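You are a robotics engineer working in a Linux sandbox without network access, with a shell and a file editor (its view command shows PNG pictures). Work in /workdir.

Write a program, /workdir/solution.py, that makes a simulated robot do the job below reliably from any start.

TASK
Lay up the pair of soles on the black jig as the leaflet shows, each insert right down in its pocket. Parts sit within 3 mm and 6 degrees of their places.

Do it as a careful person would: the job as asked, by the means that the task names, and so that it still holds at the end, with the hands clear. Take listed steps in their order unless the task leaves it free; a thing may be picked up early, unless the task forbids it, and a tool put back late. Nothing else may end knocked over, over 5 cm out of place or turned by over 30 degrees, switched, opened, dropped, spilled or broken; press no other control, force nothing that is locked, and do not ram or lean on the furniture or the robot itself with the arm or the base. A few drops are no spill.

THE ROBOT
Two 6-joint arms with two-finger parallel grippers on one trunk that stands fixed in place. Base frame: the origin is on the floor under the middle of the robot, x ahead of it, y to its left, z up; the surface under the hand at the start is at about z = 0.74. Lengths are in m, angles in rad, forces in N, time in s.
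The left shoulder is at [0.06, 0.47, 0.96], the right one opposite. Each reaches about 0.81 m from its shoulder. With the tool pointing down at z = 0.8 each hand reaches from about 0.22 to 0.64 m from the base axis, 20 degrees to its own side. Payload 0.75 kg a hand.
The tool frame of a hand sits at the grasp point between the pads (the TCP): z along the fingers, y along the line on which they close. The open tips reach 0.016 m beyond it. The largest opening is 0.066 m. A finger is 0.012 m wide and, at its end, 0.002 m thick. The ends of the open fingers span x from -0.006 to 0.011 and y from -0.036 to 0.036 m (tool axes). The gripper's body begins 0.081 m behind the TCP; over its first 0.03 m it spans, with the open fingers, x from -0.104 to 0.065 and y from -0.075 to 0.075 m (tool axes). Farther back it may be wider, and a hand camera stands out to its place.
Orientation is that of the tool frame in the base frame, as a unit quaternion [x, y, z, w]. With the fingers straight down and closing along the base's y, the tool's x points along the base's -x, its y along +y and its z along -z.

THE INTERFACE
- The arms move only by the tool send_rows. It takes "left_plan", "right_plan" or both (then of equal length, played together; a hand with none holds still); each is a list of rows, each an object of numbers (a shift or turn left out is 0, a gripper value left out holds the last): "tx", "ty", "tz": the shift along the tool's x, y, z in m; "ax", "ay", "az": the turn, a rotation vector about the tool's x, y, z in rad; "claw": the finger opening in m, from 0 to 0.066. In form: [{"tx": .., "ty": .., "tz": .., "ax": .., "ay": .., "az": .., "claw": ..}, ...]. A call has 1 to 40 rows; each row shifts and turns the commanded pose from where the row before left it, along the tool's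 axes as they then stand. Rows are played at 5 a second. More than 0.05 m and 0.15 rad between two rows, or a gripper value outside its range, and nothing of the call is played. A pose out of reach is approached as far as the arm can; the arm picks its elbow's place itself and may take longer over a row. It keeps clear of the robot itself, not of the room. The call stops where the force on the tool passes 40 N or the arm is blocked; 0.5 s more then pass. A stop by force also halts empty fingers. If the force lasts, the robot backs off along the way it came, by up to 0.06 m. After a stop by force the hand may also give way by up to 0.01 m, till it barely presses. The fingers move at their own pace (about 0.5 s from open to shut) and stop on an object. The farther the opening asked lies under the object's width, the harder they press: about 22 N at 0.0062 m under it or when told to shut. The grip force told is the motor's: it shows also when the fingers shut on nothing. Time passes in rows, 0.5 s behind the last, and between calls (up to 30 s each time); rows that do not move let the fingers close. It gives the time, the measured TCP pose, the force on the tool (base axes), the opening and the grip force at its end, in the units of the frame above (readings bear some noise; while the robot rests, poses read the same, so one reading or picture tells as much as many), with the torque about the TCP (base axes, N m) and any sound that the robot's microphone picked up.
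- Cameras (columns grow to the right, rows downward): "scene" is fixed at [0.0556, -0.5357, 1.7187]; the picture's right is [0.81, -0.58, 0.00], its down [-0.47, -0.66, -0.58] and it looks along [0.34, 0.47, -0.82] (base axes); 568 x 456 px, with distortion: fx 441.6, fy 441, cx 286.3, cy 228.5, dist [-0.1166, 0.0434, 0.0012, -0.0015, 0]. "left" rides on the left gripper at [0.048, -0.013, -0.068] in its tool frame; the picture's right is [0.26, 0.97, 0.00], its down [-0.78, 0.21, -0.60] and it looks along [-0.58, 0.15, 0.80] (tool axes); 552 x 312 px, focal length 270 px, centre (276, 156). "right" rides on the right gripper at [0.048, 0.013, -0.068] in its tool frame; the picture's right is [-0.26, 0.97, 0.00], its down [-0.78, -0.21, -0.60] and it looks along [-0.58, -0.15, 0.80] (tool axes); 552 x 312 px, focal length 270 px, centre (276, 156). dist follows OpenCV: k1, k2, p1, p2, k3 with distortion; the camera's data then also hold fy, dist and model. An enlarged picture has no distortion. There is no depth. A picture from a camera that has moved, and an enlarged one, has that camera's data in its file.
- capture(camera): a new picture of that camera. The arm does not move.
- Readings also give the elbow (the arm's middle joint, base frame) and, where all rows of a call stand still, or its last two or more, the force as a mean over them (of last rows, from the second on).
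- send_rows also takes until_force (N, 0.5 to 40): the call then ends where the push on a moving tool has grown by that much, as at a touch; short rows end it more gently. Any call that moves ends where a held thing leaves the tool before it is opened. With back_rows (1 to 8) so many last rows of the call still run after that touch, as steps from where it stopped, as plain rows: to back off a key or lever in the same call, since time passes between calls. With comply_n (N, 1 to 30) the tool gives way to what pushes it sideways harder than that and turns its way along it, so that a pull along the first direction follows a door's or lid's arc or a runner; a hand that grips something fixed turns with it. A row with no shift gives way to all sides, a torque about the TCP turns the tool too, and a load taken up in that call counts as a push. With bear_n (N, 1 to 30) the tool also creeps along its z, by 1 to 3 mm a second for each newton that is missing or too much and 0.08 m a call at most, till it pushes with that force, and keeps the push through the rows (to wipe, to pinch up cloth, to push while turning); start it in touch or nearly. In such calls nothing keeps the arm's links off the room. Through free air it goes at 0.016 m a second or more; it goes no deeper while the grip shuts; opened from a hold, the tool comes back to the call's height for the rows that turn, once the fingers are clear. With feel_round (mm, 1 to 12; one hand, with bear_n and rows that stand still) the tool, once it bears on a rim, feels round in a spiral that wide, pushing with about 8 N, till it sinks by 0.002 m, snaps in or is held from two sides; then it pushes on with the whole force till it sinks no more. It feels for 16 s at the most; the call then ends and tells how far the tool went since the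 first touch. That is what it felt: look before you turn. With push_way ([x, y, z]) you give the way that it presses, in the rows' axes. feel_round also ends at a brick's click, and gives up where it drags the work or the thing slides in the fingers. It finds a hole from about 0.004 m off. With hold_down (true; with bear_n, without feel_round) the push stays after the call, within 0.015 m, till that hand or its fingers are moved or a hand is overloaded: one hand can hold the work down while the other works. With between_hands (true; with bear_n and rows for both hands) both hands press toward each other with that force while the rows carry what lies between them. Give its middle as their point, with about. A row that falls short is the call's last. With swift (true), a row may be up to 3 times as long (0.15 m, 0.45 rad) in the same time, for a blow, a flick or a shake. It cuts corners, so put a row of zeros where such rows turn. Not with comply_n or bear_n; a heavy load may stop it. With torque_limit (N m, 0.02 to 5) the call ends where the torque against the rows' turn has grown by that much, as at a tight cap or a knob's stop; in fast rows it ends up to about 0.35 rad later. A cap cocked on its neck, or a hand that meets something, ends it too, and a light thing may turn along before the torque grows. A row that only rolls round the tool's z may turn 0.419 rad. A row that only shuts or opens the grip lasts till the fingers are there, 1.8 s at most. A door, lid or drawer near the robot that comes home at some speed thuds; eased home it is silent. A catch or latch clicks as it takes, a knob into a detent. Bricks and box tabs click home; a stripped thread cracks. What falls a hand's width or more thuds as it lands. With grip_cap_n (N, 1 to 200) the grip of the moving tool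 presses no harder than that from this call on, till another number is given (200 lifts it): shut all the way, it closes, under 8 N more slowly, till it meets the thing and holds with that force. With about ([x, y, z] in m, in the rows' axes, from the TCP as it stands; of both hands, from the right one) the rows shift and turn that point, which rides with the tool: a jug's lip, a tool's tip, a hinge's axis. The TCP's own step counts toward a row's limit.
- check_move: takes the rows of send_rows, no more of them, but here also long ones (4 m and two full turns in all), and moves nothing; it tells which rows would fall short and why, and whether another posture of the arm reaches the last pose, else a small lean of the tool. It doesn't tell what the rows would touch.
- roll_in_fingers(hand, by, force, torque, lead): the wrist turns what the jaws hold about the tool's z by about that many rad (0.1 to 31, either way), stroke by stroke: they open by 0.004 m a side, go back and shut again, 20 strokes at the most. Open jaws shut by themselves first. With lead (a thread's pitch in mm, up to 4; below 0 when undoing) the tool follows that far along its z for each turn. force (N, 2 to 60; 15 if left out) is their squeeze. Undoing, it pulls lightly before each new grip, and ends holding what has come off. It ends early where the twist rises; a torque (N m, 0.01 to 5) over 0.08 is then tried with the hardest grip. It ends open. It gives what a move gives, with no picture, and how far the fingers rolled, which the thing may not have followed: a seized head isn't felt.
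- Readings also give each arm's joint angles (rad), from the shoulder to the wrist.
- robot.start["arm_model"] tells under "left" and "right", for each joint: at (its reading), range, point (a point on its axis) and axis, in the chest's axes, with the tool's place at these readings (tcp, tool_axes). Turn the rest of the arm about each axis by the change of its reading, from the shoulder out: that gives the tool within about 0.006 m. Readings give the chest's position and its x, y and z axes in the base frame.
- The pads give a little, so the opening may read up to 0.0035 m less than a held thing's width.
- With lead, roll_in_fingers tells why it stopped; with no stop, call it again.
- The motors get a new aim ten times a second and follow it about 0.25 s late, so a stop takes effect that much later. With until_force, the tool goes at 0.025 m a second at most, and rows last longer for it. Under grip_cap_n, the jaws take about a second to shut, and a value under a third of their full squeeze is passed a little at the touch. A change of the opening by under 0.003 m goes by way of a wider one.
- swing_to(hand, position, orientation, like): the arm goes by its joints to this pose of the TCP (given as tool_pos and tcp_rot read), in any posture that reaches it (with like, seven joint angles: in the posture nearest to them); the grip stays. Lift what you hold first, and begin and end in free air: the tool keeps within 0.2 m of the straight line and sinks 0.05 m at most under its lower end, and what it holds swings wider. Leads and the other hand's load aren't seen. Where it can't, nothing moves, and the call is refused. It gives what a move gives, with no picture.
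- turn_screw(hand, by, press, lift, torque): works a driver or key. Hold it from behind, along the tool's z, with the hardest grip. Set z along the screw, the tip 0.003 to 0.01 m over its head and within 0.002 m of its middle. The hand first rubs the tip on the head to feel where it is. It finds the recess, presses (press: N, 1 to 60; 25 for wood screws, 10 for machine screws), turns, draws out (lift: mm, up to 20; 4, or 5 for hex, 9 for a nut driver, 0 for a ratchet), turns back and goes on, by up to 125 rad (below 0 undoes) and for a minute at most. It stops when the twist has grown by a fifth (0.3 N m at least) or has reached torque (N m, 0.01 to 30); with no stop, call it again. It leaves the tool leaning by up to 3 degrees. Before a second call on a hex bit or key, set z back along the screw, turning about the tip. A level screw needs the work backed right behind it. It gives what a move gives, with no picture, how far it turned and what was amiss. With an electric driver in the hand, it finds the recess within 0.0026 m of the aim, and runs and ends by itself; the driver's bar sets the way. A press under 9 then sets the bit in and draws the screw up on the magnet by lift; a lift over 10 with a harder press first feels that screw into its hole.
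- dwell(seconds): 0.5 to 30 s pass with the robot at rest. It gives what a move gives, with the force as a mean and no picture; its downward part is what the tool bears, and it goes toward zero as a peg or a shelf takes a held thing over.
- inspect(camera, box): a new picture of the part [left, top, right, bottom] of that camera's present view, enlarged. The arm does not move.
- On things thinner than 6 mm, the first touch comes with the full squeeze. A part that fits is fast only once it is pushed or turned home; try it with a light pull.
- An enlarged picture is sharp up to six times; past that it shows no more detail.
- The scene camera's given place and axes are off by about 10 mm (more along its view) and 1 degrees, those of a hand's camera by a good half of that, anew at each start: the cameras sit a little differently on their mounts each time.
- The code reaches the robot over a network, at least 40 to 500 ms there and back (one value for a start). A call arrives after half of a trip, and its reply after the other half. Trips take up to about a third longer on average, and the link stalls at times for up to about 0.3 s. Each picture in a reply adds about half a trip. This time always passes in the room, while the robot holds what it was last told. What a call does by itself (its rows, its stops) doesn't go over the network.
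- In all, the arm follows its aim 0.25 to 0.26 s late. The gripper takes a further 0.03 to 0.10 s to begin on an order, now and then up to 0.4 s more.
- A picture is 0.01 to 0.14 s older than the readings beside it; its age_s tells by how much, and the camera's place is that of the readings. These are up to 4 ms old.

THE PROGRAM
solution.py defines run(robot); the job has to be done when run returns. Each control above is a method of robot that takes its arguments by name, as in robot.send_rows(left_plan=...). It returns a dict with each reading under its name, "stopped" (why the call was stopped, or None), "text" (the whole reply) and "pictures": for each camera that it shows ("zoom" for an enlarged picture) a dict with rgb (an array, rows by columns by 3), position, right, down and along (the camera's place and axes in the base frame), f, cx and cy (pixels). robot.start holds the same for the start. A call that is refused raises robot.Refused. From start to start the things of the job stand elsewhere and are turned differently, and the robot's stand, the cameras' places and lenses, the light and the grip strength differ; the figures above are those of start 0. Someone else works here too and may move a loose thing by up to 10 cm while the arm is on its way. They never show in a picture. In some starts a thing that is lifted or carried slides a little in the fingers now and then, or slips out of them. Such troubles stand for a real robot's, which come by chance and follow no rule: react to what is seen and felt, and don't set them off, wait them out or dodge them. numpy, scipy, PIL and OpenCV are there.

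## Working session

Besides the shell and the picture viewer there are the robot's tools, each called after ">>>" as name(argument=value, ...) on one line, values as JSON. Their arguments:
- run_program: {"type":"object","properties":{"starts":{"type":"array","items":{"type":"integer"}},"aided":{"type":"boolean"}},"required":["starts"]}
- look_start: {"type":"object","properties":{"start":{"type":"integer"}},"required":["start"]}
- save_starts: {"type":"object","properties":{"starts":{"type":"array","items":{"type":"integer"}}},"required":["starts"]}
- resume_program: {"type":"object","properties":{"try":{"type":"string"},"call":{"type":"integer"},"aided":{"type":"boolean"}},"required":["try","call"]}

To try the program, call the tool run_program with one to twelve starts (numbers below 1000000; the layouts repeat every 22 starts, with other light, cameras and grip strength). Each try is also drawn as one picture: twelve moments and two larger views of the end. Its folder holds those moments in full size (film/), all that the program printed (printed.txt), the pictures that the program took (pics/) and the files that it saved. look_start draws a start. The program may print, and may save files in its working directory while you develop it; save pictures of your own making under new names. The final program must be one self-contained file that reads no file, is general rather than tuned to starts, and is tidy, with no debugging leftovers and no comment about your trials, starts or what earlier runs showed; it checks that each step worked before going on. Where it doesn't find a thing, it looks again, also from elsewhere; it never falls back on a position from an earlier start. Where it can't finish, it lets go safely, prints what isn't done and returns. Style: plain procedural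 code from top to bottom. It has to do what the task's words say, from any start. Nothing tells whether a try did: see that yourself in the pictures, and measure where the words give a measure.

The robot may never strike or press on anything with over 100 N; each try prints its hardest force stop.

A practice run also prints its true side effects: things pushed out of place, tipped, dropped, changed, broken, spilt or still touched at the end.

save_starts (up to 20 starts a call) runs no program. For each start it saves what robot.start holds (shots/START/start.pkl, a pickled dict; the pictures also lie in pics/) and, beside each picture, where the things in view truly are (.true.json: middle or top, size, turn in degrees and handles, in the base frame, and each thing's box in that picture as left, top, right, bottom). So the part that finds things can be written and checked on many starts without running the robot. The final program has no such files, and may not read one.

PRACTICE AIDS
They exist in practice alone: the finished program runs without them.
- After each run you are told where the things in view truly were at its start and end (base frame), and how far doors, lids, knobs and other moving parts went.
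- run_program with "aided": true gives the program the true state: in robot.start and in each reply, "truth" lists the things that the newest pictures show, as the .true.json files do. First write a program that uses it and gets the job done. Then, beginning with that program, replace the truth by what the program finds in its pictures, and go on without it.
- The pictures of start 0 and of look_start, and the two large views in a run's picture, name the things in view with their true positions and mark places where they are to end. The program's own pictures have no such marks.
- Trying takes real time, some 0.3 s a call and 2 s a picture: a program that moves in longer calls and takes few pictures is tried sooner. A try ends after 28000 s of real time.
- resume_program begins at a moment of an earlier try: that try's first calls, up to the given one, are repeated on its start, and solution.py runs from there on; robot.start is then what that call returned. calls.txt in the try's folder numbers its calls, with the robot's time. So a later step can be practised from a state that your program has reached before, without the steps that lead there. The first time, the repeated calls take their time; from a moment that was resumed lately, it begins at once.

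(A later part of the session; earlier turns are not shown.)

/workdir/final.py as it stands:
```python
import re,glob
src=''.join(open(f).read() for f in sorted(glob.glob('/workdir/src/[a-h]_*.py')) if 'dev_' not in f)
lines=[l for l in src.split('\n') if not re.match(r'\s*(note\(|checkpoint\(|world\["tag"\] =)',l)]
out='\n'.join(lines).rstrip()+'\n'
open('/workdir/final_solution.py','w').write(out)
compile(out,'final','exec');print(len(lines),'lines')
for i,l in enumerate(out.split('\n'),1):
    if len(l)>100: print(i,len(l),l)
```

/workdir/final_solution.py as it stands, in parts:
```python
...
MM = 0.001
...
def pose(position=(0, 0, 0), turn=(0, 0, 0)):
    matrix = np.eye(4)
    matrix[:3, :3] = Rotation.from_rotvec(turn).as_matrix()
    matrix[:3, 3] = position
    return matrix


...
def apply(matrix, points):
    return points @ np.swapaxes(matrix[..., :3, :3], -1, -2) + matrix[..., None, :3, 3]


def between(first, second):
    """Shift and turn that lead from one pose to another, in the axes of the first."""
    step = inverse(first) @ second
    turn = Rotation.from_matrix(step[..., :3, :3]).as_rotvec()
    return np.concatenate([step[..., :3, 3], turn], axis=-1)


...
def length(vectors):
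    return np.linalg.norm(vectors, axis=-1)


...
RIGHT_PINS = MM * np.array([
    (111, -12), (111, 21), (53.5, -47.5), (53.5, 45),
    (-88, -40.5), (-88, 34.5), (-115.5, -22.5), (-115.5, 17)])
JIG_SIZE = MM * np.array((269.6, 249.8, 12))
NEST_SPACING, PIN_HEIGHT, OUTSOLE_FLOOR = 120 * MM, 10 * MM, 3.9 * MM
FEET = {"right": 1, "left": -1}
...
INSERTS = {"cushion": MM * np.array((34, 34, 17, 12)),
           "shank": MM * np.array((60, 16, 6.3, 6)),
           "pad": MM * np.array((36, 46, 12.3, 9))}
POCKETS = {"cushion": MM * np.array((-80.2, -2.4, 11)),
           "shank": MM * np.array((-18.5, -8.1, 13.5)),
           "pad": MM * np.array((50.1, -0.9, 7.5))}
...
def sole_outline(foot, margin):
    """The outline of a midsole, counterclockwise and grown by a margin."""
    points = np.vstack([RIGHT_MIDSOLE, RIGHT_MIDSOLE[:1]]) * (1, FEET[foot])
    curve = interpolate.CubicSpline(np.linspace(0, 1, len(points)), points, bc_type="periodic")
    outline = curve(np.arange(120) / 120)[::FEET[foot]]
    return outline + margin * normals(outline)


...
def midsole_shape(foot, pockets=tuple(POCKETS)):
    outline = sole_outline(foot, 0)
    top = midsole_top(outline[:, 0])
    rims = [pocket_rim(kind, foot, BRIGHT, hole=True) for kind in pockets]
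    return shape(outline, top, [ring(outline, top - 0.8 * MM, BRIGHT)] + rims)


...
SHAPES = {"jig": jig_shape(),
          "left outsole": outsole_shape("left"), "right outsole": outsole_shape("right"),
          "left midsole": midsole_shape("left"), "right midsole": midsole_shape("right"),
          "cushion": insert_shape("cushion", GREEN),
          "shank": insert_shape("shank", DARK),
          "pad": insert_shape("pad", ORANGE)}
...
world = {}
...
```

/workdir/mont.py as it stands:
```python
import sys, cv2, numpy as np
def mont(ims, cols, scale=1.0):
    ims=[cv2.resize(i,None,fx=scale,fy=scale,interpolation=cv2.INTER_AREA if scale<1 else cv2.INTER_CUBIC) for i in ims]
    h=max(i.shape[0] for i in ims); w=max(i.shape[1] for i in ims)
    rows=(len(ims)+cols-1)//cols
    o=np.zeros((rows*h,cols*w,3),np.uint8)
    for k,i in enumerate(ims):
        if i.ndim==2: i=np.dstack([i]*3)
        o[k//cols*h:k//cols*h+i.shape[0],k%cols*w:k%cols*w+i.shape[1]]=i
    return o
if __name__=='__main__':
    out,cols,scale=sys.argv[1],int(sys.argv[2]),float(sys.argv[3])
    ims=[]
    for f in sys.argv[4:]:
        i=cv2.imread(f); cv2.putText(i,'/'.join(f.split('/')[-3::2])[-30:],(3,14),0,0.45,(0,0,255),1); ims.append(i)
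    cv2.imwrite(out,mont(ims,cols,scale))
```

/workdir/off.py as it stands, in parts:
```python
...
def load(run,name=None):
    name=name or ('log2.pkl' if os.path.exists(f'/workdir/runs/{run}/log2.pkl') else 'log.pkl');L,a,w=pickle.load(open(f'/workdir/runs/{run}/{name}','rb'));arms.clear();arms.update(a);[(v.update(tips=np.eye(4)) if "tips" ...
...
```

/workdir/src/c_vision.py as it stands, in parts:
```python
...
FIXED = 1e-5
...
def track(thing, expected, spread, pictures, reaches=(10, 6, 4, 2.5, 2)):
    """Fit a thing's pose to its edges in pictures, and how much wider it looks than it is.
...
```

```bash
cd /workdir && for s in 5 9 10 4; do echo "== $s"; cat runs/023_start$s/printed.txt | head -5; grep -E "CALL|CHECK |DROPPED|NOT HELD|blocked|hemmed|moved|not allowed|over (cushion|shank|pad)|rms|fingertips" runs/023_start$s/notes.txt | sed -e "s/{'centre'//; s/'foot_top_z.*//; s/ the commanded pose.*//" | cut -c1-150; done | head -190
```

```text
== 5
77.0 fingertips left 1.0 [ 0.9609  0.7198 -0.4183  0.8173 -0.0143 -1.352 ]
110.8 rms 12 0.1662478774226653
156.4 fingertips right 1.0 [-0.7727  0.1306 -0.175   1.9576 -0.0256 -2.9246]
349.1   CHECK right outsole side 1.3 up 1.2 mean 0.8 proud 0.0 : [0.482, -0.111, 0.761], 'yaw': 0.0, 'tilt': 0, 
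406.7   CHECK left outsole side 0.6 up 2.2 mean 0.9 proud 0.7 : [0.48, 0.011, 0.761], 'yaw': 0.0, 'tilt': 0, 
432.4 CALL 195 send_rows stopped in row 9 (right hand): the held thing left the tool;
432.4   DROPPED 0.0
514.2   CHECK right midsole side 1.7 up 0.5 mean -0.1 proud 2.6 : [0.482, -0.11, 0.768], 'yaw': 0.0, 'tilt': 0, 
591.7   CHECK left midsole side 2.5 up 1.2 mean 0.0 proud 0.8 : [0.481, 0.011, 0.768], 'yaw': 0.0, 'tilt': 0, 
653.4   CHECK cushion right near True out -0.5 at [  8.4998 -14.722 ] mean -0.9 proud -0.5 : [0.403, -0.111, 0.773], 'yaw': -166.0, 'tilt': 0, 
709.2   CHECK cushion left near True out -0.4 at [14.7221 -8.4998] mean -0.8 proud 0.2 : [0.401, 0.011, 0.773], 'yaw': -153.0, 'tilt': 0, 
790.2   CHECK shank right near True out 1.2 at [-27.4472  -6.7642] mean -0.9 proud -4.6 : [0.466, -0.131, 0.778], 'yaw': -8.0, 'tilt': 3, 
837.0   CHECK shank right near True out 0.1 at [25.2156 -7.8148] mean -0.0 proud -0.0 : [0.464, -0.12, 0.773], 'yaw': 0.0, 'tilt': 0, 
900.7   CHECK shank left near True out 0.2 at [22.2893 -7.9996] mean -0.0 proud 0.8 : [0.462, 0.018, 0.773], 'yaw': -179.0, 'tilt': 0, 
963.5   CHECK pad right near True out -0.6 at [ 10.5634 -21.9975] mean -0.8 proud 0.4 : [0.532, -0.112, 0.768], 'yaw': -180.0, 'tilt': 0, 
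1039.8   CHECK pad left near True out -0.3 at [-10.0413 -22.208 ] mean -0.7 proud 0.3 : [0.531, 0.011, 0.768], 'yaw': 0.0, 'tilt': 0, 
1063.1   over cushion right [ 0.0753 -0.0039 -1.3709 -0.      0.     -0.    ]
1063.1   over shank right [ 0.2729  0.2155 -0.1811  0.     31.3271 -0.2504]
1063.1   over pad right [ 0.3973  0.3546 -1.0111 -0.      0.      5.4839]
1079.6   over cushion left [ 0.2387  0.2207 -0.76   -0.      0.     -0.    ]
1079.6   over shank left [-0.1871  0.2037 -0.1175 -0.     46.988   1.044 ]
1079.6   over pad left [-0.2464  0.0175 -0.5561 -0.      0.     -3.8665]
== 9
78.9 fingertips left 1.0 [-0.7634 -1.1338  0.6009 -1.4476  0.0626  2.6458]
113.1 rms 12 0.16676126015006623
163.6 fingertips right 1.0 [ 0.7979  0.2643  0.4493  1.3082  0.2144 -2.8095]
391.7   CHECK right outsole side 1.1 up 1.6 mean 0.5 proud 0.5 : [0.53, -0.111, 0.761], 'yaw': 0.0, 'tilt': 0, 
474.4   CHECK left outsole side 2.9 up 8.2 mean 4.6 proud 3.2 : [0.533, 0.009, 0.766], 'yaw': 0.0, 'tilt': 5, 
554.1   CHECK left outsole side 2.4 up 7.2 mean 4.2 proud 2.7 : [0.533, 0.009, 0.765], 'yaw': 0.0, 'tilt': 5, 
611.1   CHECK left outsole side 1.9 up 2.6 mean 1.3 proud 0.5 : [0.532, 0.01, 0.761], 'yaw': 0.0, 'tilt': 0, 
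685.2   CHECK right midsole side 0.9 up -0.4 mean -0.7 proud 0.6 : [0.531, -0.111, 0.768], 'yaw': 0.0, 'tilt': 0, 
789.9   CHECK left midsole side 1.7 up 0.2 mean -0.6 proud 0.6 : [0.531, 0.009, 0.768], 'yaw': 0.0, 'tilt': 0, 
836.9   CHECK cushion right near True out -0.3 at [ 10.3488 -13.4867] mean -0.9 proud -0.2 : [0.451, -0.113, 0.773], 'yaw': -51.0, 'tilt': 0, 
922.1   CHECK cushion left near True out -0.5 at [ 13.4866 -10.3486] mean -0.8 proud -0.4 : [0.452, 0.01, 0.773], 'yaw': -88.0, 'tilt': 0, 
1000.9   CHECK shank right near True out 2.9 at [-29.5169   4.1188] mean 0.5 proud 3.1 : [0.51, -0.118, 0.776], 'yaw': 0.0, 'tilt': 6, 
1039.8   CHECK shank right near True out 0.2 at [29.9993 -1.2413] mean 0.1 proud 0.5 : [0.511, -0.119, 0.773], 'yaw': 0.0, 'tilt': 0, 
1054.9   moved [  0.097    1.7608   5.9823   0.2757 274.7047 -66.8148]
1061.0   moved [   0.9393   -1.0372   -3.5203   -3.209  -182.0682   53.6459]
1140.3   CHECK shank left near True out 0.2 at [-29.9998  -1.7   ] mean 0.1 proud 0.6 : [0.514, 0.016, 0.773], 'yaw': -179.0, 'tilt': 0, 
1218.9   CHECK pad right near True out -0.2 at [10.0414 22.2082] mean -0.7 proud 0.5 : [0.58, -0.111, 0.768], 'yaw': -180.0, 'tilt': 0, 
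1290.5   CHECK pad left near True out -0.3 at [-14.8978 -18.8659] mean -0.7 proud 0.6 : [0.582, 0.01, 0.768], 'yaw': 1.0, 'tilt': 0, 
1295.8   over cushion right [ 0.5564 -0.0616 -0.4948 -0.      0.      0.    ]
1295.8   over shank right [ 0.0598  0.1873  0.7933 -0.     39.4984  0.1636]
1295.8   over pad right [-0.1845  0.3406  1.1029 -0.      0.      8.8495]
1314.9   over cushion left [ 0.1749 -0.4341 -1.2691 -0.      0.     -0.    ]
1314.9   over shank left [-0.0687 -0.0108  1.2507 -0.     24.5871  4.3386]
1314.9   over pad left [-0.7011 -0.211   0.6365 -0.      0.     -0.3021]
== 10
82.2 fingertips left 1.0 [-0.4283 -1.2815  0.3603  0.1059  0.1931 -0.4087]
118.1 rms 12 0.17728186884786049
172.1 fingertips right 1.0 [ 0.1503  0.6751  0.4497  1.3217 -0.0333 -1.9144]
370.9   CHECK right outsole side 2.4 up 1.8 mean 0.5 proud 1.0 : [0.481, -0.111, 0.761], 'yaw': 0.0, 'tilt': 0, 
450.6   CHECK left outsole side 1.1 up 2.4 mean 1.1 proud 2.8 : [0.482, 0.01, 0.761], 'yaw': 0.0, 'tilt': 0, 
538.5   CHECK right midsole side 3.0 up 3.0 mean -1.6 proud 1.1 : [0.48, -0.112, 0.768], 'yaw': 0.0, 'tilt': 0, 
596.1   CHECK left midsole side 1.2 up 1.2 mean 0.4 proud 1.7 : [0.482, 0.01, 0.768], 'yaw': 0.0, 'tilt': 0, 
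661.2   CHECK cushion right near True out -0.7 at [ 12.0207 -12.0206] mean -0.9 proud 0.8 : [0.401, -0.113, 0.773], 'yaw': 8.0, 'tilt': 0, 
731.3   CHECK cushion left near True out -0.5 at [-0.     16.9996] mean -1.0 proud 0.3 : [0.402, 0.011, 0.773], 'yaw': -34.0, 'tilt': 0, 
747.0   moved [-5.7169 -6.9369  9.5135  0.      0.     26.6172]
813.6   CHECK shank right near True out 4.9 at [27.4472  6.7642] mean 1.0 proud 4.3 : [0.466, -0.116, 0.776], 'yaw': 5.0, 'tilt': 17, 
848.3   CHECK shank right near True out 0.3 at [-29.5169   4.1188] mean -0.0 proud 0.9 : [0.464, -0.117, 0.773], 'yaw': -1.0, 'tilt': 0, 
960.6   CHECK shank left near True out 0.2 at [19.348  -7.9996] mean -0.0 proud 0.6 : [0.464, 0.017, 0.773], 'yaw': 1.0, 'tilt': 0, 
1080.5   CHECK pad right near True out 1.6 at [14.898 18.866] mean -0.3 proud 5.3 : [0.533, -0.108, 0.772], 'yaw': -3.0, 'tilt': 11, 
1115.3   CHECK pad right near True out -0.1 at [ 4.1836 22.9993] mean -0.7 proud 0.8 : [0.534, -0.109, 0.768], 'yaw': -1.0, 'tilt': 0, 
1194.2   CHECK pad left near False out 6.8 at [ 7.1568 22.9132] mean -2.9 proud 7.8 : [0.543, 0.016, 0.776], 'yaw': -4.0, 'tilt': 3, 
1269.6   CHECK pad left near True out 5.7 at [  4.7466 -22.9992] mean -0.4 proud 5.7 : [0.531, 0.006, 0.773], 'yaw': 1.0, 'tilt': 13, 
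1283.2 CALL 658 send_rows stopped in row 7 (left hand): the held thing left the tool;
1302.6   CHECK pad left near True out -0.3 at [ 10.5634 -21.9975] mean -0.7 proud 0.6 : [0.531, 0.01, 0.768], 'yaw': 0.0, 'tilt': 0, 
1312.5   over cushion right [ 0.3297  0.5451 -2.323  -0.      0.      0.    ]
1312.5   over shank right [ 0.8855 -0.0708 -1.0363  0.     47.7156  0.8451]
1312.5   over pad right [ 1.5143  0.6682 -1.2626 -0.      0.      3.5754]
1329.5   over cushion left [ 0.4353 -0.0736 -0.0901 -0.      0.      0.    ]
1329.5   over shank left [-0.2345 -0.1308 -0.2019  0.     50.8645 -1.1384]
1329.5   over pad left [-0.0264 -0.133   0.5301 -0.     -0.      9.6926]
== 4
84.7 fingertips left 1.0 [ 1.0214  0.8308 -0.1445 -0.1582  0.1598  0.4864]
128.8 rms 12 0.18001095391728827
170.7 fingertips right 1.0 [-0.5893 -0.1581 -0.4714  1.3049 -0.0824 -1.8059]
368.6   CHECK right outsole side 1.4 up 1.7 mean 0.9 proud 0.2 : [0.53, -0.111, 0.761], 'yaw': 0.0, 'tilt': 0, 
435.8   CHECK left outsole side 1.5 up 2.0 mean 1.1 proud 0.4 : [0.53, 0.01, 0.761], 'yaw': 0.0, 'tilt': 0, 
495.2   CHECK right midsole side 1.0 up 2.0 mean 0.5 proud 0.4 : [0.531, -0.111, 0.768], 'yaw': 0.0, 'tilt': 0, 
597.6   CHECK left midsole side 2.9 up 0.8 mean 0.3 proud 3.1 : [0.532, 0.012, 0.768], 'yaw': 0.0, 'tilt': 0, 
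656.8   CHECK cushion right near True out -0.0 at [ 6.5055 15.7057] mean -1.0 proud 0.7 : [0.451, -0.112, 0.773], 'yaw': 161.0, 'tilt': 0, 
727.6   CHECK cushion left near True out -0.5 at [ 4.3998 16.4205] mean -1.0 proud 0.2 : [0.451, 0.014, 0.773], 'yaw': 68.0, 'tilt': 0, 
811.7   CHECK shank right near True out 2.4 at [24.7668  7.909 ] mean 0.5 proud 2.4 : [0.513, -0.117, 0.775], 'yaw': -177.0, 'tilt': 22, 
844.6   CHECK shank right near True out 0.1 at [29.3256  4.5356] mean -0.0 proud 0.4 : [0.513, -0.118, 0.773], 'yaw': 179.0, 'tilt': 0, 
915.4   CHECK shank left near True out 2.6 at [24.7668  7.909 ] mean 0.6 proud 3.2 : [0.513, 0.021, 0.775], 'yaw': 3.0, 'tilt': 23, 
950.9   CHECK shank left near True out 0.1 at [22.2893 -7.9996] mean -0.0 proud 6.0 : [0.513, 0.019, 0.773], 'yaw': -1.0, 'tilt': 0, 
985.0   CHECK shank left near True out 0.1 at [27.4472  6.7642] mean 0.0 proud 0.5 : [0.513, 0.02, 0.773], 'yaw': 0.0, 'tilt': 0, 
1083.9   CHECK pad right near True out 0.1 at [12.6728 20.8322] mean -0.8 proud 0.1 : [0.582, -0.11, 0.768], 'yaw': -179.0, 'tilt': 0, 
1202.4   CHECK pad left near True out 0.0 at [17.6412 13.6477] mean -0.6 proud 0.5 : [0.582, 0.012, 0.768], 'yaw': 180.0, 'tilt': 0, 
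1208.3   over cushion right [ 0.1112  0.9075 -1.1136 -0.      0.     -0.    ]
1208.3   over shank right [ 0.1294  0.0455  0.2147  0.     41.9178 -1.6624]
1208.3   over pad right [ 0.3327  0.859  -1.005   0.     -0.     -0.87  ]
1228.7   over cushion left [ 0.6945  0.1367  0.7367 -0.      0.      0.    ]
1228.7   over shank left [-0.582  -0.0648 -0.8074  0.     17.9452  1.9047]
1228.7   over pad left [ 0.0389  0.3062 -0.7131  0.     -0.      2.85  ]
```

View /workdir/runs/023_start10/film.png

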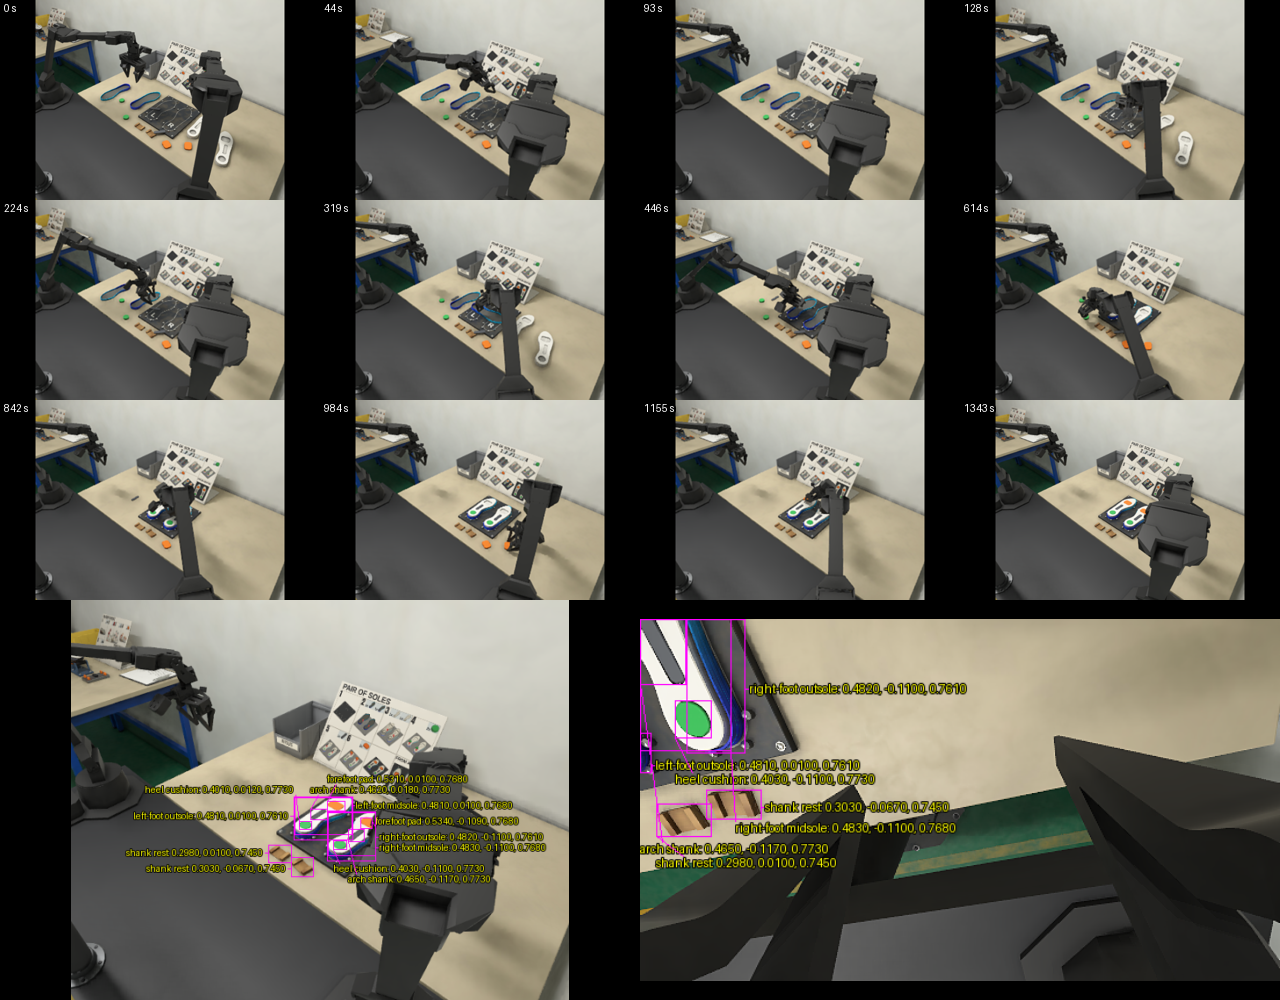

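```bash
cd /workdir && cat > t34.py <<'EOF'
from off import *
out=np.float32(sole_outline('right',3.6*MM)/MM)
d=np.array([-cv2.pointPolygonTest(out,tuple(p/MM),True) for p in RIGHT_PINS]);print('pin centre to outsole',d.round(1))
# measured midsole pose against the jig in the same pictures
for run in sys.argv[1:]:
    L=load(run)
    for foot,side in FEET.items():
        P=[p for p in L if p['tag']=='over' and p['hand']==foot]
        J=track(SHAPES['jig'],world['jig'],np.array((.002,.002,.002,.004,.004,.01,FIXED)),P,(6,4,3,2))
        nom=J['pose']@pose((0,-side*.06,JIG_SIZE[2]+OUTSOLE_FLOOR))
        M=track(midsole_shape(foot,[]),nom,np.array((.003,.003,.0005,.002,.002,.02,FIXED)),P,(6,4,3,2))
        o=between(nom,M['pose'])*1000
        dev=[length((apply(M['pose'],(POCKETS[k]*(1,side,1))[None])-apply(nom,(POCKETS[k]*(1,side,1))[None]))[0,:2])*1000 for k in INSERTS]
        t=[t for t in P[-1]['truth'] if t['name']==foot+'-foot midsole'][0]
        print(run,foot,f"jig fit {J['fit']:.2f} {J['seen']:.2f} mid {M['fit']:.2f}",o[[0,1,5]].round(1),np.round(dev,1),t['centre'])
EOF
python t34.py 023_start{5,9,10,4}; python - <<'EOF'
import json,glob
f=sorted(glob.glob('/workdir/shots/0/pics/*scene*.true.json'))[0];print(open(f).read()[:1500])
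EOF
```

```text
pin centre to outsole [3.6 3.2 6.4 5.1 6.7 5.1 7.  6.2]
023_start5 right jig fit 0.56 1.08 mid 1.00 [ 1.2 -0.7  4.8] [1.6 1.5 1.3] [0.482, -0.112, 0.768]
023_start5 left jig fit 0.51 0.90 mid 0.97 [-0.  -0.   9.8] [0.8 0.2 0.5] [0.481, 0.011, 0.768]
023_start9 right jig fit 0.41 0.95 mid 0.99 [-0.8 -0.3  0.5] [0.9 0.9 0.9] [0.53, -0.111, 0.768]
023_start9 left jig fit 0.59 1.07 mid 0.99 [ 0.9 -0.7  9.9] [1.7 1.2 0.9] [0.532, 0.01, 0.768]
023_start10 right jig fit 0.35 1.23 mid 1.00 [ 1.5  1.  -7.4] [2.2 1.8 1.6] [0.483, -0.11, 0.768]
023_start10 left jig fit 0.61 0.90 mid 0.92 [-0.6 -0.4 -2.2] [0.6 0.7 0.8] [0.481, 0.01, 0.768]
023_start4 right jig fit 0.50 1.09 mid 0.99 [-0.3  0.2  7. ] [0.5 0.3 0.6] [0.531, -0.111, 0.768]
023_start4 left jig fit 0.52 0.95 mid 0.99 [ 0.6  1.6 -2.1] [1.9 1.7 1.6] [0.532, 0.012, 0.768]
{"time_s": 0.0, "things": [{"name": "left-foot outsole", "centre": [0.561, 0.161, 0.749], "size": [0.228, 0.081, 0.019], "yaw": -1.0, "tilt": 0, "foot_top_z": [0.74, 0.759], "box": [298, 158, 322, 182]}, {"name": "left-foot midsole", "centre": [0.531, -0.276, 0.752], "size": [0.221, 0.074, 0.023], "yaw": -165.0, "tilt": 0, "foot_top_z": [0.74, 0.763], "box": [354, 256, 414, 326]}, {"name": "heel cushion", "centre": [0.321, 0.274, 0.746], "size": [0.034, 0.034, 0.012], "yaw": -67.0, "tilt": 0, "foot_top_z": [0.74, 0.752], "box": [191, 187, 203, 198]}, {"name": "arch shank", "centre": [0.49, -0.068, 0.755], "size": [0.06, 0.016, 0.006], "yaw": 89.0, "tilt": 0, "foot_top_z": [0.752, 0.758], "box": [313, 234, 327, 250]}, {"name": "forefoot pad", "centre": [0.372, -0.249, 0.744], "size": [0.036, 0.046, 0.009], "yaw": -166.0, "tilt": 0, "foot_top_z": [0.74, 0.749], "box": [317, 311, 338, 331]}, {"name": "right-foot outsole", "centre": [0.518, 0.391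, 0.749], "size": [0.228, 0.081, 0.019], "yaw": -86.0, "tilt": 0, "foot_top_z": [0.74, 0.759], "box": [207, 117, 260, 162]}, {"name": "right-foot midsole", "centre": [0.571, -0.419, 0.752], "size": [0.221, 0.074, 0.023], "yaw": 7.0, "tilt": 0, "foot_top_z": [0.74, 0.763], "box": [404, 292, 469, 364]}, {"name": "heel cushion", "centre": [0.359, 0.118, 0.746], "size": [0.034, 0.034, 0.012], "yaw": 68.0, "tilt": 0, "foot_top_z": [0.74, 0.752], "box": [231, 215, 244, 228]}, {"name": "arch shank", "centre": [0.272, 0.129, 0.743], "size": [0.06
```

```bash
cd /workdir && sed -n '/CHECKPOINT.*left outsole/,/CHECKPOINT.*right midsole/p' runs/023_start9/notes.txt | sed -e "s/np.float64//g; s/{'centre'//; s/'foot_top_z.*//" | cut -c1-150; grep -h -A1 "  over \[" runs/023_start*/notes.txt | grep -c "  in "; grep -h "  over \[" runs/023_start*/notes.txt | wc -l
```

```text
391.7 CHECKPOINT 174 left outsole
391.7 plan left outsole left cost 0.0 take 0.0 lean 0.52 True [0.5303 0.0108 0.752 ] 0.0
398.5   look left outsole 1 [((0.92), (0.62), True)]
401.4   look left outsole 2 [((0.94), (1.28), True)]
401.4     seen [ -0.3107  -0.5813   0.0767 -20.5047  14.0452   1.8531] z 0.7399
410.4   gripped [-0.8259  1.2041 -2.3429] [ 0.0692  1.0032 -1.9495] width 56.9 of 56.4
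414.5   held fit 0.81 seen 0.33 [ 0.0078  1.48    0.6138 -3.5388  3.5912  3.0489]
418.0   held fit 0.92 seen 0.33 [-0.0111  0.0532  0.2611 -1.5956 -1.8725  1.4082]
418.0   seat fit 0.85 seen 0.31 [-0.0716 -0.6716  0.0004 -0.      0.     -0.0348]
422.7   over [-1.3317  1.5126  9.9187 12.4697 -1.7801  0.0717]
426.8   held fit 0.88 seen 0.33 [-0.093  -0.0057 -0.0224 -1.9557  0.3259 -0.1136]
426.8   seat fit 0.88 seen 0.28 [ 0.1571 -0.0662  0.0002 -0.      0.     -0.0004]
432.8   over [  0.9804  -1.1187  14.0426 -13.9073  -6.548   -0.4612]
436.9   held fit 0.90 seen 0.33 [ 0.0841 -0.0076  0.0133  1.8443  0.3044 -0.4868]
436.9   seat fit 0.85 seen 0.30 [-0.1862  0.0712  0.0003 -0.      0.      0.0765]
441.5   over [-0.7727  0.6587 10.5541  9.7105  7.1824  0.7774]
445.6   held fit 0.87 seen 0.33 [-0.1443 -0.0034 -0.0907 -1.6988  0.605   0.0903]
445.6   seat fit 0.90 seen 0.28 [ 0.1522 -0.0529  0.0003 -0.      0.     -0.0467]
452.9   over [  0.1514  -0.7794  12.4203 -12.9926 -16.0283  -2.8239]
454.9   in [  1.3357  -0.7017   6.6044 -10.8577 -26.8978  -2.1936] depth 0.0
468.0   pressed [ 2.1213 -0.0248  3.1577] [-15.7, 18.6, 17.8]
474.4   look left outsole 2 [((0.98), (1.35), True)]
474.4   CHECK left outsole side 2.9 up 8.2 mean 4.6 proud 3.2 : [0.533, 0.009, 0.766], 'yaw': 0.0, 'tilt': 5, 
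474.4 plan left outsole left cost 0.0 take 0.0 lean 0.52 True [0.5304 0.01   0.752 ] 0.0
477.3   look left outsole 1 [((0.99), (0.61), True)]
480.2   look left outsole 2 [((0.92), (1.27), True)]
480.2     seen [  0.1545  -0.1733   0.8768 -13.0454  -8.0326  -1.368 ] z 0.7577
489.9   gripped [-0.0027  0.4865  0.4345] [ 0.6052  1.1787 -0.1545] width 56.6 of 56.4
494.0   held fit 0.86 seen 0.35 [-0.0904  1.7928 -0.1146 -3.8995 -0.2327  8.1915]
497.6   held fit 0.95 seen 0.36 [-0.0902 -0.0508 -0.1445 -2.1475  3.026  -0.1796]
497.6   seat fit 0.78 seen 0.29 [-0.311  -0.1166  0.0003  0.      0.      0.6061]
502.2   over [-1.539   1.2952  9.7973  5.8838  2.0107 -2.9629]
506.3   held fit 0.75 seen 0.38 [ -1.6308   0.1879  -1.396    8.6276 -17.7136  -5.0027]
506.3   seat fit 0.88 seen 0.26 [-0.0943  0.036   0.0003  0.      0.     -0.7752]
512.1   over [-0.8214 -1.0583 12.4036 -1.6838 -7.6626 -1.185 ]
516.1   held fit 0.76 seen 0.39 [-0.5203 -0.0377 -0.5122 -5.1084  6.6468  1.4957]
516.1   seat fit 0.84 seen 0.27 [ 0.3367 -0.1484  0.0003 -0.      0.      0.632 ]
520.8   over [-0.8785  1.4254 10.3689  1.3813  1.2196 -0.2113]
524.9   held fit 0.92 seen 0.37 [ 2.9187 -0.3468 -1.1979  4.5583 38.0078 -6.6633]
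524.9   seat fit 0.86 seen 0.26 [-0.3078  0.1245  0.0003  0.      0.     -0.0054]
532.6   over [ 0.6586 -0.6819 13.9017 -3.9238 -7.5528  3.2235]
534.5   in [  1.7813  -1.1914   7.5026  -5.1503 -14.0956   0.7316] depth 0.0
547.6   pressed [ 1.7315 -0.6035  2.6762] [-15.9, 19.0, 18.5]
554.1   look left outsole 2 [((0.98), (1.33), True)]
554.1   CHECK left outsole side 2.4 up 7.2 mean 4.2 proud 2.7 : [0.533, 0.009, 0.765], 'yaw': 0.0, 'tilt': 5, 
554.1 plan left outsole left cost 0.0 take 0.0 lean 0.52 True [0.53   0.0099 0.752 ] 0.0
557.0   look left outsole 1 [((1.0), (0.6), True)]
559.9   look left outsole 2 [((0.99), (1.25), True)]
559.9     seen [  0.2028  -0.4161  -0.0675 -36.8139  -1.0682   0.7638] z 0.7564
568.2   gripped [-0.5289  0.5357 -2.5313] [-0.4301  0.7305 -2.9305] width 56.8 of 56.4
572.6   held fit 0.86 seen 0.33 [-0.9711  1.701   0.1353 -4.0736 -2.0985  3.8428]
576.2   held fit 0.92 seen 0.33 [ 0.1424 -0.0316  0.0588  1.0139 -0.6668 -0.2992]
576.2   seat fit 0.83 seen 0.22 [-0.0805 -0.0132  0.0002  0.      0.      0.151 ]
580.8   over [ 1.039  -1.3144 12.6345 -0.3086  0.2973 -0.2013]
584.9   held fit 0.95 seen 0.33 [-0.1508  0.0223 -0.104  -2.9349  1.7791  0.8737]
584.9   seat fit 0.92 seen 0.20 [-0.0112  0.0289  0.0002  0.      0.     -0.2498]
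590.8   over [ -0.3286  -0.4014  12.904  -10.6997  -6.5756  -1.3516]
592.8   in [  1.1699   0.3971   6.0723  -8.1079 -12.9383  -2.8509] depth 0.0
604.8   pressed [ 1.3232 -0.3558  0.4706] [-2.2, 1.2, 10.6]
611.1   look left outsole 2 [((0.98), (1.37), True)]
611.1   CHECK left outsole side 1.9 up 2.6 mean 1.3 proud 0.5 : [0.532, 0.01, 0.761], 'yaw': 0.0, 'tilt': 0, 
611.1 CHECKPOINT 320 right midsole
44
100
```

```bash
cd /workdir && for s in 5 9 10 4; do echo "== $s"; awk '/CHECKPOINT/{k=$4" "$5} /  held fit/{h=$4} /  seat fit/{s=$4" "$6} /  over \[/{o=$0} /  in \[/{ if (k ~ /sole/) print k, "held",h,"seat",s, substr(o,index(o,"[")), "|", substr($0,index($0,"["))}' runs/023_start$s/notes.txt | sed 's/  */ /g' | cut -c1-190; done
```

```text
== 5
right outsole held 0.94 seat 0.97 0.30 [-0.1426 0.033 12.7727 5.5505 0.9267 4.2857] | [-1.4914 -0.5196 0.133 -4.3199 -1.9411 4.5124] depth 0.0
left outsole held 0.86 seat 0.97 0.19 [ 0.7103 -0.3364 11.8655 -2.7042 -4.1259 -2.6555] | [ 1.3855 -1.473 1.5997 -8.8416 -12.1191 -1.5261] depth 0.0
right midsole held 0.84 seat 1.00 0.28 [ 0.2993 -0.1552 14.8615 -0.2471 -1.8541 -1.4959] | [ 1.5781 0.4312 10.2676 -0.2313 -11.654 -1.1783] depth 0.0
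left midsole held 0.84 seat 0.96 0.33 [-0.6284 -0.624 12.593 -4.5175 0.4063 -0.5096] | [ 0.9712 0.8407 11.2588 3.1456 -11.4068 5.0138] depth 0.0
== 9
right outsole held 0.98 seat 0.98 0.16 [-0.5859 -0.1041 12.6444 1.0985 -9.3455 -0.0911] | [ 0.8865 0.0047 4.7778 8.7148 -14.5165 -1.9219] depth 0.0
left outsole held 0.87 seat 0.90 0.28 [ 0.1514 -0.7794 12.4203 -12.9926 -16.0283 -2.8239] | [ 1.3357 -0.7017 6.6044 -10.8577 -26.8978 -2.1936] depth 0.0
left outsole held 0.92 seat 0.86 0.26 [ 0.6586 -0.6819 13.9017 -3.9238 -7.5528 3.2235] | [ 1.7813 -1.1914 7.5026 -5.1503 -14.0956 0.7316] depth 0.0
left outsole held 0.95 seat 0.92 0.20 [ -0.3286 -0.4014 12.904 -10.6997 -6.5756 -1.3516] | [ 1.1699 0.3971 6.0723 -8.1079 -12.9383 -2.8509] depth 0.0
right midsole held 0.97 seat 0.95 0.09 [ 0.4841 -0.2033 17.2593 -2.2122 -4.2914 -1.6615] | [ 1.9554 0.7489 10.1788 5.7446 -8.9098 0.8873] depth 1.9
left midsole held 0.96 seat 0.98 0.23 [-0.4404 -0.4856 13.7736 1.369 0.193 -1.7271] | [ 1.7018 -0.6684 9.134 -0.6222 -9.0905 3.2688] depth 3.6
== 10
right outsole held 1.00 seat 0.93 0.14 [ 0.3482 0.4952 13.7296 1.1483 -4.8467 1.0773] | [-0.066 0.1756 0.9168 0.7644 -3.0513 -2.1311] depth 0.0
left outsole held 0.97 seat 1.00 0.17 [ -0.5347 -0.3685 10.9373 -12.5254 -3.7231 -4.4954] | [ 0.0279 -0.2411 4.84 -12.3268 -7.783 3.5581] depth 0.0
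right midsole held 1.00 seat 0.96 0.30 [-0.0301 0.1032 15.2769 -1.144 -1.6311 -2.9648] | [-0.4313 0.0336 3.2929 2.4187 0.0966 3.2685] depth 1.5
left midsole held 0.91 seat 1.00 0.25 [ 0.2203 -0.0543 14.8619 0.0425 -6.4961 -2.105 ] | [ 1.6555 0.7466 11.7636 3.8891 -10.7726 -1.9301] depth 1.3
== 4
right outsole held 0.62 seat 0.95 0.21 [-0.1522 -0.1394 12.5418 0.0622 -0.3024 0.3781] | [-0.3219 -0.2737 1.1287 -2.5764 -1.5388 1.4771] depth 0.0
left outsole held 0.81 seat 0.70 0.23 [ 0.3947 -0.5209 13.0032 -8.6255 -17.6337 -1.1335] | [ 0.884 -0.8695 2.4408 -11.8937 -20.7999 0.8054] depth 0.0
right midsole held 0.94 seat 1.00 0.23 [ 0.316 -0.1384 14.7945 -0.5548 -5.5408 1.1398] | [ 0.6034 0.1235 4.0482 -5.228 -8.1254 1.9415] depth 2.3
left midsole held 0.92 seat 0.97 0.32 [-0.0143 0.6282 17.1766 1.0114 -1.4814 -5.3616] | [ 0.8496 1.429 4.2223 3.6298 -8.6175 -0.7638] depth 1.9
```

```bash
cd /workdir && cp -r src src_v5 && python final.py && sed -n '/^# -* where the parts are/,/^# -* getting about/p' final_solution.py
```

```text
1722 lines
# ---------------------------------------------------------------- where the parts are

CELL = 2 * MM
JIG_TOP = TABLE + JIG_SIZE[2]
# The robot's platform ends at FRONT and is so high; tall things stand behind BACK.
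FRONT, PLATFORM, BACK = 0.2, 0.835, 0.68
WORK_AREA = (0.23, 0.74, -0.58, 0.52)
# An insert's colour against the table's, in logarithms: its least and greatest brightness, blue
# over red and green over grey, and by how much each may stray beyond that.
TINTS = {"cushion": ((-1.3, 0.25, 0.25), (0.5, 0.6, 0.65), (0.2, 0.1, 0.1)),
         "shank": ((-1.4, 0.24, -0.045), (-0.1, 0.34, -0.015), (0.12, 0.022, 0.022)),
         "pad": ((-1.1, -1.75, 0.03), (0, -0.85, 0.14), (0.2, 0.2, 0.1))}


def kind_of(name):
    return name.split()[-1]


def looks_of(name):
    return [SHAPES[name]] + [SHANK_ON_DARK] * (name == "shank")


def tilt_of(matrix):
    return np.arccos(np.clip(matrix[..., 2, 2], -1, 1))


def leeway(name, shift, height, tilt, turn):
    """How far a part's pose may be from the expected one. Only so much of it can be seen."""
    if name not in INSERTS:
        return np.array((shift, shift, height, tilt / 2, tilt, turn, FIXED))
    return np.array((shift, shift, height, FIXED, tilt if name == "shank" else FIXED,
                     FIXED if name == "cushion" else turn, 0.5 * MM))


def locate(name, expected, spread, pictures, reaches=(20, 14, 10, 6, 4, 2.5, 2)):
    """The best fit of a part near an expected pose."""
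    fits = [track(thing, expected, spread, pictures, reaches) for thing in looks_of(name)]
    return max(fits, key=lambda fit: fit["fit"])


def note_table_colour(hand, pictures):
    pixels = np.vstack([image[valid] for image, valid in
                        (top_view(picture, BENCH, TABLE, 2 * CELL) for picture in pictures)])
    brightness = pixels.mean(axis=1)
    light = brightness > 0.7 * np.percentile(brightness, 80)
    arms[hand]["table"] = np.median(pixels[light], axis=0)


def shades(pictures, box, height):
    """The pictures merged on a level plane, as logarithms of colour over the table's colour."""
    layers = []
    for picture in pictures:
        image, valid = top_view(picture, box, height, CELL)
        shade = np.log((image + 1) / arms[picture["hand"]]["table"])
        layers.append(np.where(valid[..., None], np.float32(shade), np.float32(9)))
    layers = np.sort(layers, axis=0)
    count = np.sum(layers < 9, axis=0, keepdims=True)
    middle = [np.take_along_axis(layers, np.maximum(count - k, 0) // 2, axis=0)[0] for k in (0, 1)]
    return np.mean(middle, axis=0), count[0, ..., 0] > 0


def bell(*deviations):
    return np.exp(-0.5 * np.sum(np.hstack(deviations) ** 2))


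def likeness(name, picture, colour):
    """How well a colour in a picture suits an insert, from 0 to 1."""
    shade = np.log((colour + 1) / arms[picture["hand"]]["table"])
    tint = np.array((shade.mean(), shade[2] - shade[0], shade[1] - shade.mean()))
    least, greatest, spread = TINTS[name]
    return bell((tint - np.clip(tint, least, greatest)) / spread)


def coloured_like(name, place, pictures):
    """Whether a part's colour shows at a place. Only a shank's edges don't tell that."""
    points = np.c_[SHAPES[name]["outline"] * 0.6, SHAPES[name]["height"]]
    for picture in pictures if name == "shank" else ():
        pixels = project(picture, apply(inverse(camera_of(picture)) @ place, points))[None]
        colours = sample(picture["rgb"], pixels)[sample(clear_view(picture), pixels) > 0.5]
        if len(colours) and likeness(name, picture, np.median(colours, axis=0)) > 0.25:
            return True
    return name != "shank"


def patches(picture):
    """The outline and the colour of each small, evenly coloured patch of a picture."""
    if "patches" not in picture:
        picture["patches"], mask = [], clear_view(picture)
        smooth = cv2.GaussianBlur(np.log(np.float32(picture["rgb"]) + 20), (0, 0), 0.8)
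        slope = np.sqrt(np.square(np.gradient(smooth, axis=(0, 1))).mean(axis=3).sum(axis=0))
        for level in (0.008, 0.012, 0.018, 0.027, 0.04, 0.06):
            _, labels, stats, _ = cv2.connectedComponentsWithStats(
                np.uint8(slope < level) & mask, connectivity=4)
            for label in np.flatnonzero((stats[:, 4] > 100) & (stats[:, 4] < 30000)):
                x, y, wide, high, _ = stats[label]
                window = np.s_[y:y + high, x:x + wide]
                inside = labels[window] == label
                rims, _ = cv2.findContours(
                    np.uint8(inside), cv2.RETR_EXTERNAL, cv2.CHAIN_APPROX_NONE)
                picture["patches"].append((max(rims, key=len)[:, 0] + (x, y),
                                           np.median(picture["rgb"][window][inside], axis=0)))
    return picture["patches"]


def insert_candidates(name, picture, base):
    """(Score, pose) of the patches that have an insert's colour and, at this height, its size."""
    long, wide, radius, height = INSERTS[name]
    fullness = 1 - (4 - np.pi) * radius ** 2 / (long * wide)
    camera, found = camera_of(picture), []
    for rim, colour in patches(picture):
        score = likeness(name, picture, colour)
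        rays = np.c_[rim - picture["middle"], np.full(len(rim), picture["focus"])]
        rays = rays @ camera[:3, :3].T / picture["focus"]
        if score < 0.05 or rays[:, 2].max() > -0.3:
            continue
        points = camera[:2, 3] + rays[:, :2] / rays[:, 2:] * (base + height - camera[2, 3])
        points = np.float32(points / MM)
        middle, sides, angle = cv2.minAreaRect(points)
        angle += 90 * ((sides[0] < sides[1]) != (long < wide))
        short = np.sort((long, wide)) / MM - np.sort(sides)
        filled = cv2.contourArea(points) / (np.prod(sides) + 1) / fullness
        score *= bell((short - 4) / (4, 5), max(0.95 - filled, 0) / 0.12)
        if score > 0.05:
            found.append((score, pose((*np.multiply(middle, MM), base), (0, 0, np.radians(angle)))))
    return sorted(found, key=lambda each: -each[0])


def gap(first, second):
    """How far two places are apart, seen from above."""
    return length(first[:2, 3] - second[:2, 3])


def shows(picture, place):
    pixel = project(picture, apply(inverse(camera_of(picture)), place[None, None, :3, 3]))
    return sample(clear_view(picture), pixel).item() > 0.5


def search_insert(name, pictures, box, base):
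    """(Score, pose) of the places in a box where the pictures agree on an insert at this height."""
    sightings, found = [insert_candidates(name, picture, base) for picture in pictures], []
    spread = leeway(name, 0.005, 0.002, 0.2, 0.2)
    for _, guess in sorted(itertools.chain(*sightings), key=lambda each: -each[0]):
        inside = np.all((guess[:2, 3] > box[::2]) & (guess[:2, 3] < box[1::2]))
        if not inside or len(found) > 7 or any(gap(guess, place) < 0.008 for _, place in found):
            continue
        votes = []
        for picture, seen in zip(pictures, sightings):
            near = [each for each in seen if gap(guess, each[1]) < 0.008]
            if near:
                fit = locate(name, near[0][1], spread, [picture], (6, 4, 3, 2))
                votes.append(np.sqrt(near[0][0]) * fit["fit"])
            elif shows(picture, guess):
                votes.append(0)
        found.append((np.sqrt((max(votes) + 2 * sum(votes)) / (2 * len(votes) + 1.5)), guess))
    return found


def search_sole(name, pictures, box, base):
    """(Score, pose) of whatever looks like such a sole lying at this height in a box."""
    found = []
    for score, guess in candidates(SHAPES[name], pictures, box, base, 2 * CELL, 3):
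        fits = [locate(name, guess, LYING, [picture], (6, 4, 3, 2)) for picture in pictures]
        shares = [fit["fit"] * min(1, fit["seen"] / 0.5) for fit in fits]
        found.append((score * max(shares), fits[np.argmax(shares)]["pose"]))
    return found


def jig_box():
    x, y = world["jig"][:2, 3]
    return x - 0.17, x + 0.17, y - 0.16, y + 0.16


def on_jig(place, margin=0):
    return np.all(np.abs(between(world["jig"], place)[:2]) < JIG_SIZE[:2] / 2 + margin)


def cells(points):
    index = np.int32((points[..., :2] - BENCH[::2]) / CELL)
    return tuple(np.moveaxis(np.clip(index, 0, np.subtract(world["ground"].shape, 1)), -1, 0))


def lying_parts():
    return [part for part in world["parts"] if part["pose"] is not None]


def map_ground(pictures):
    """Note the heights of bench and jig, and of clutter: all that isn't bare table or a part."""
    shade, seen = shades(pictures, BENCH, TABLE)
    world["ground"] = ground = np.full(seen.shape, TABLE)
    parts = np.zeros(seen.shape, bool)
    for part in lying_parts():
        parts[cells(apply(part["pose"], SHAPES[part["name"]]["surface"]))] = True
    bare = seen & (np.ptp(shade, axis=2) < 0.13) & (shade.mean(axis=2) > -0.35)
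    bare = ndimage.binary_opening(bare, np.ones((5, 5))) | ndimage.binary_dilation(parts, None, 6)
    bare = ndimage.binary_closing(bare, np.ones((5, 5)))
    x = BENCH[0] + CELL * np.indices(seen.shape)[0]
    world["clutter"] = TABLE + ~bare * np.where(seen & (x > BACK), 0.2, 0.011)
    world["clutter"][cells(apply(world["jig"], SHAPES["jig"]["surface"]))] = TABLE
    ground[x < FRONT] = PLATFORM
    ground[cells(apply(world["jig"], SHAPES["jig"]["surface"]))] = JIG_TOP
    pin = rounded_outline(0, 0, 0, margin=5 * MM)
    for side in FEET.values():
        for middle in (RIGHT_PINS - (0, NEST_SPACING / 2)) * (1, side):
            points = np.c_[middle + np.vstack([pin, pin / 2, pin / 9]), np.zeros(3 * len(pin))]
            ground[cells(apply(world["jig"], points))] = JIG_TOP + PIN_HEIGHT


def relief(without):
    """The heights of the bench with all the parts but one."""
    heights = world["ground"].copy()
    for part in lying_parts():
        if part is not without:
            points = apply(part["pose"], SHAPES[part["name"]]["surface"])
            np.maximum.at(heights, cells(points), points[:, 2])
    return heights


def covers_point(part, point, margin=0):
    """Whether a point lies over or under a part."""
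    local = apply(inverse(part["pose"]), np.array([point]))[0, :2] / MM
    outline = np.float32(SHAPES[part["name"]]["outline"] / MM)
    return cv2.pointPolygonTest(outline, tuple(local), True) > -margin / MM


def soles_under(part, point):
    return [other for other in lying_parts() if other is not part
            and other["name"] not in INSERTS and covers_point(other, point)]


def floor_under(part, place):
    """The height of what a part in this place lies on."""
    tops = [other["pose"][2, 3] + np.median(SHAPES[other["name"]]["surface"][:, 2])
            for other in soles_under(part, place[:3, 3])]
    return max(tops + [JIG_TOP if on_jig(place) else TABLE])


def likeliest(part, pictures, box, least=0.3):
    """The best place for a part that these pictures show, other parts and false finds apart."""
    name, ranked = part["name"], [(least, None)]
    twins = [other for other in lying_parts()
             if other is not part and kind_of(other["name"]) == kind_of(name)]
    for level in (TABLE, JIG_TOP, JIG_TOP + 0.02):
        if name in INSERTS:
            found = search_insert(name, pictures, box, level)
        else:
            found = search_sole(name, pictures, box if level == TABLE else jig_box(), level)
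        for score, place in found:
            if not any(covers_point(twin, place[:3, 3], 0.01) for twin in twins):
                doubts = sum(gap(place, ghost) < 0.012 for ghost in part["ghosts"])
                afloat = abs(level - floor_under(part, place))
                ranked.append((score * 0.6 ** (doubts + afloat / 0.015), place))
    score, place = max(ranked, key=lambda each: each[0])
    return place


# ---------------------------------------------------------------- getting about
```

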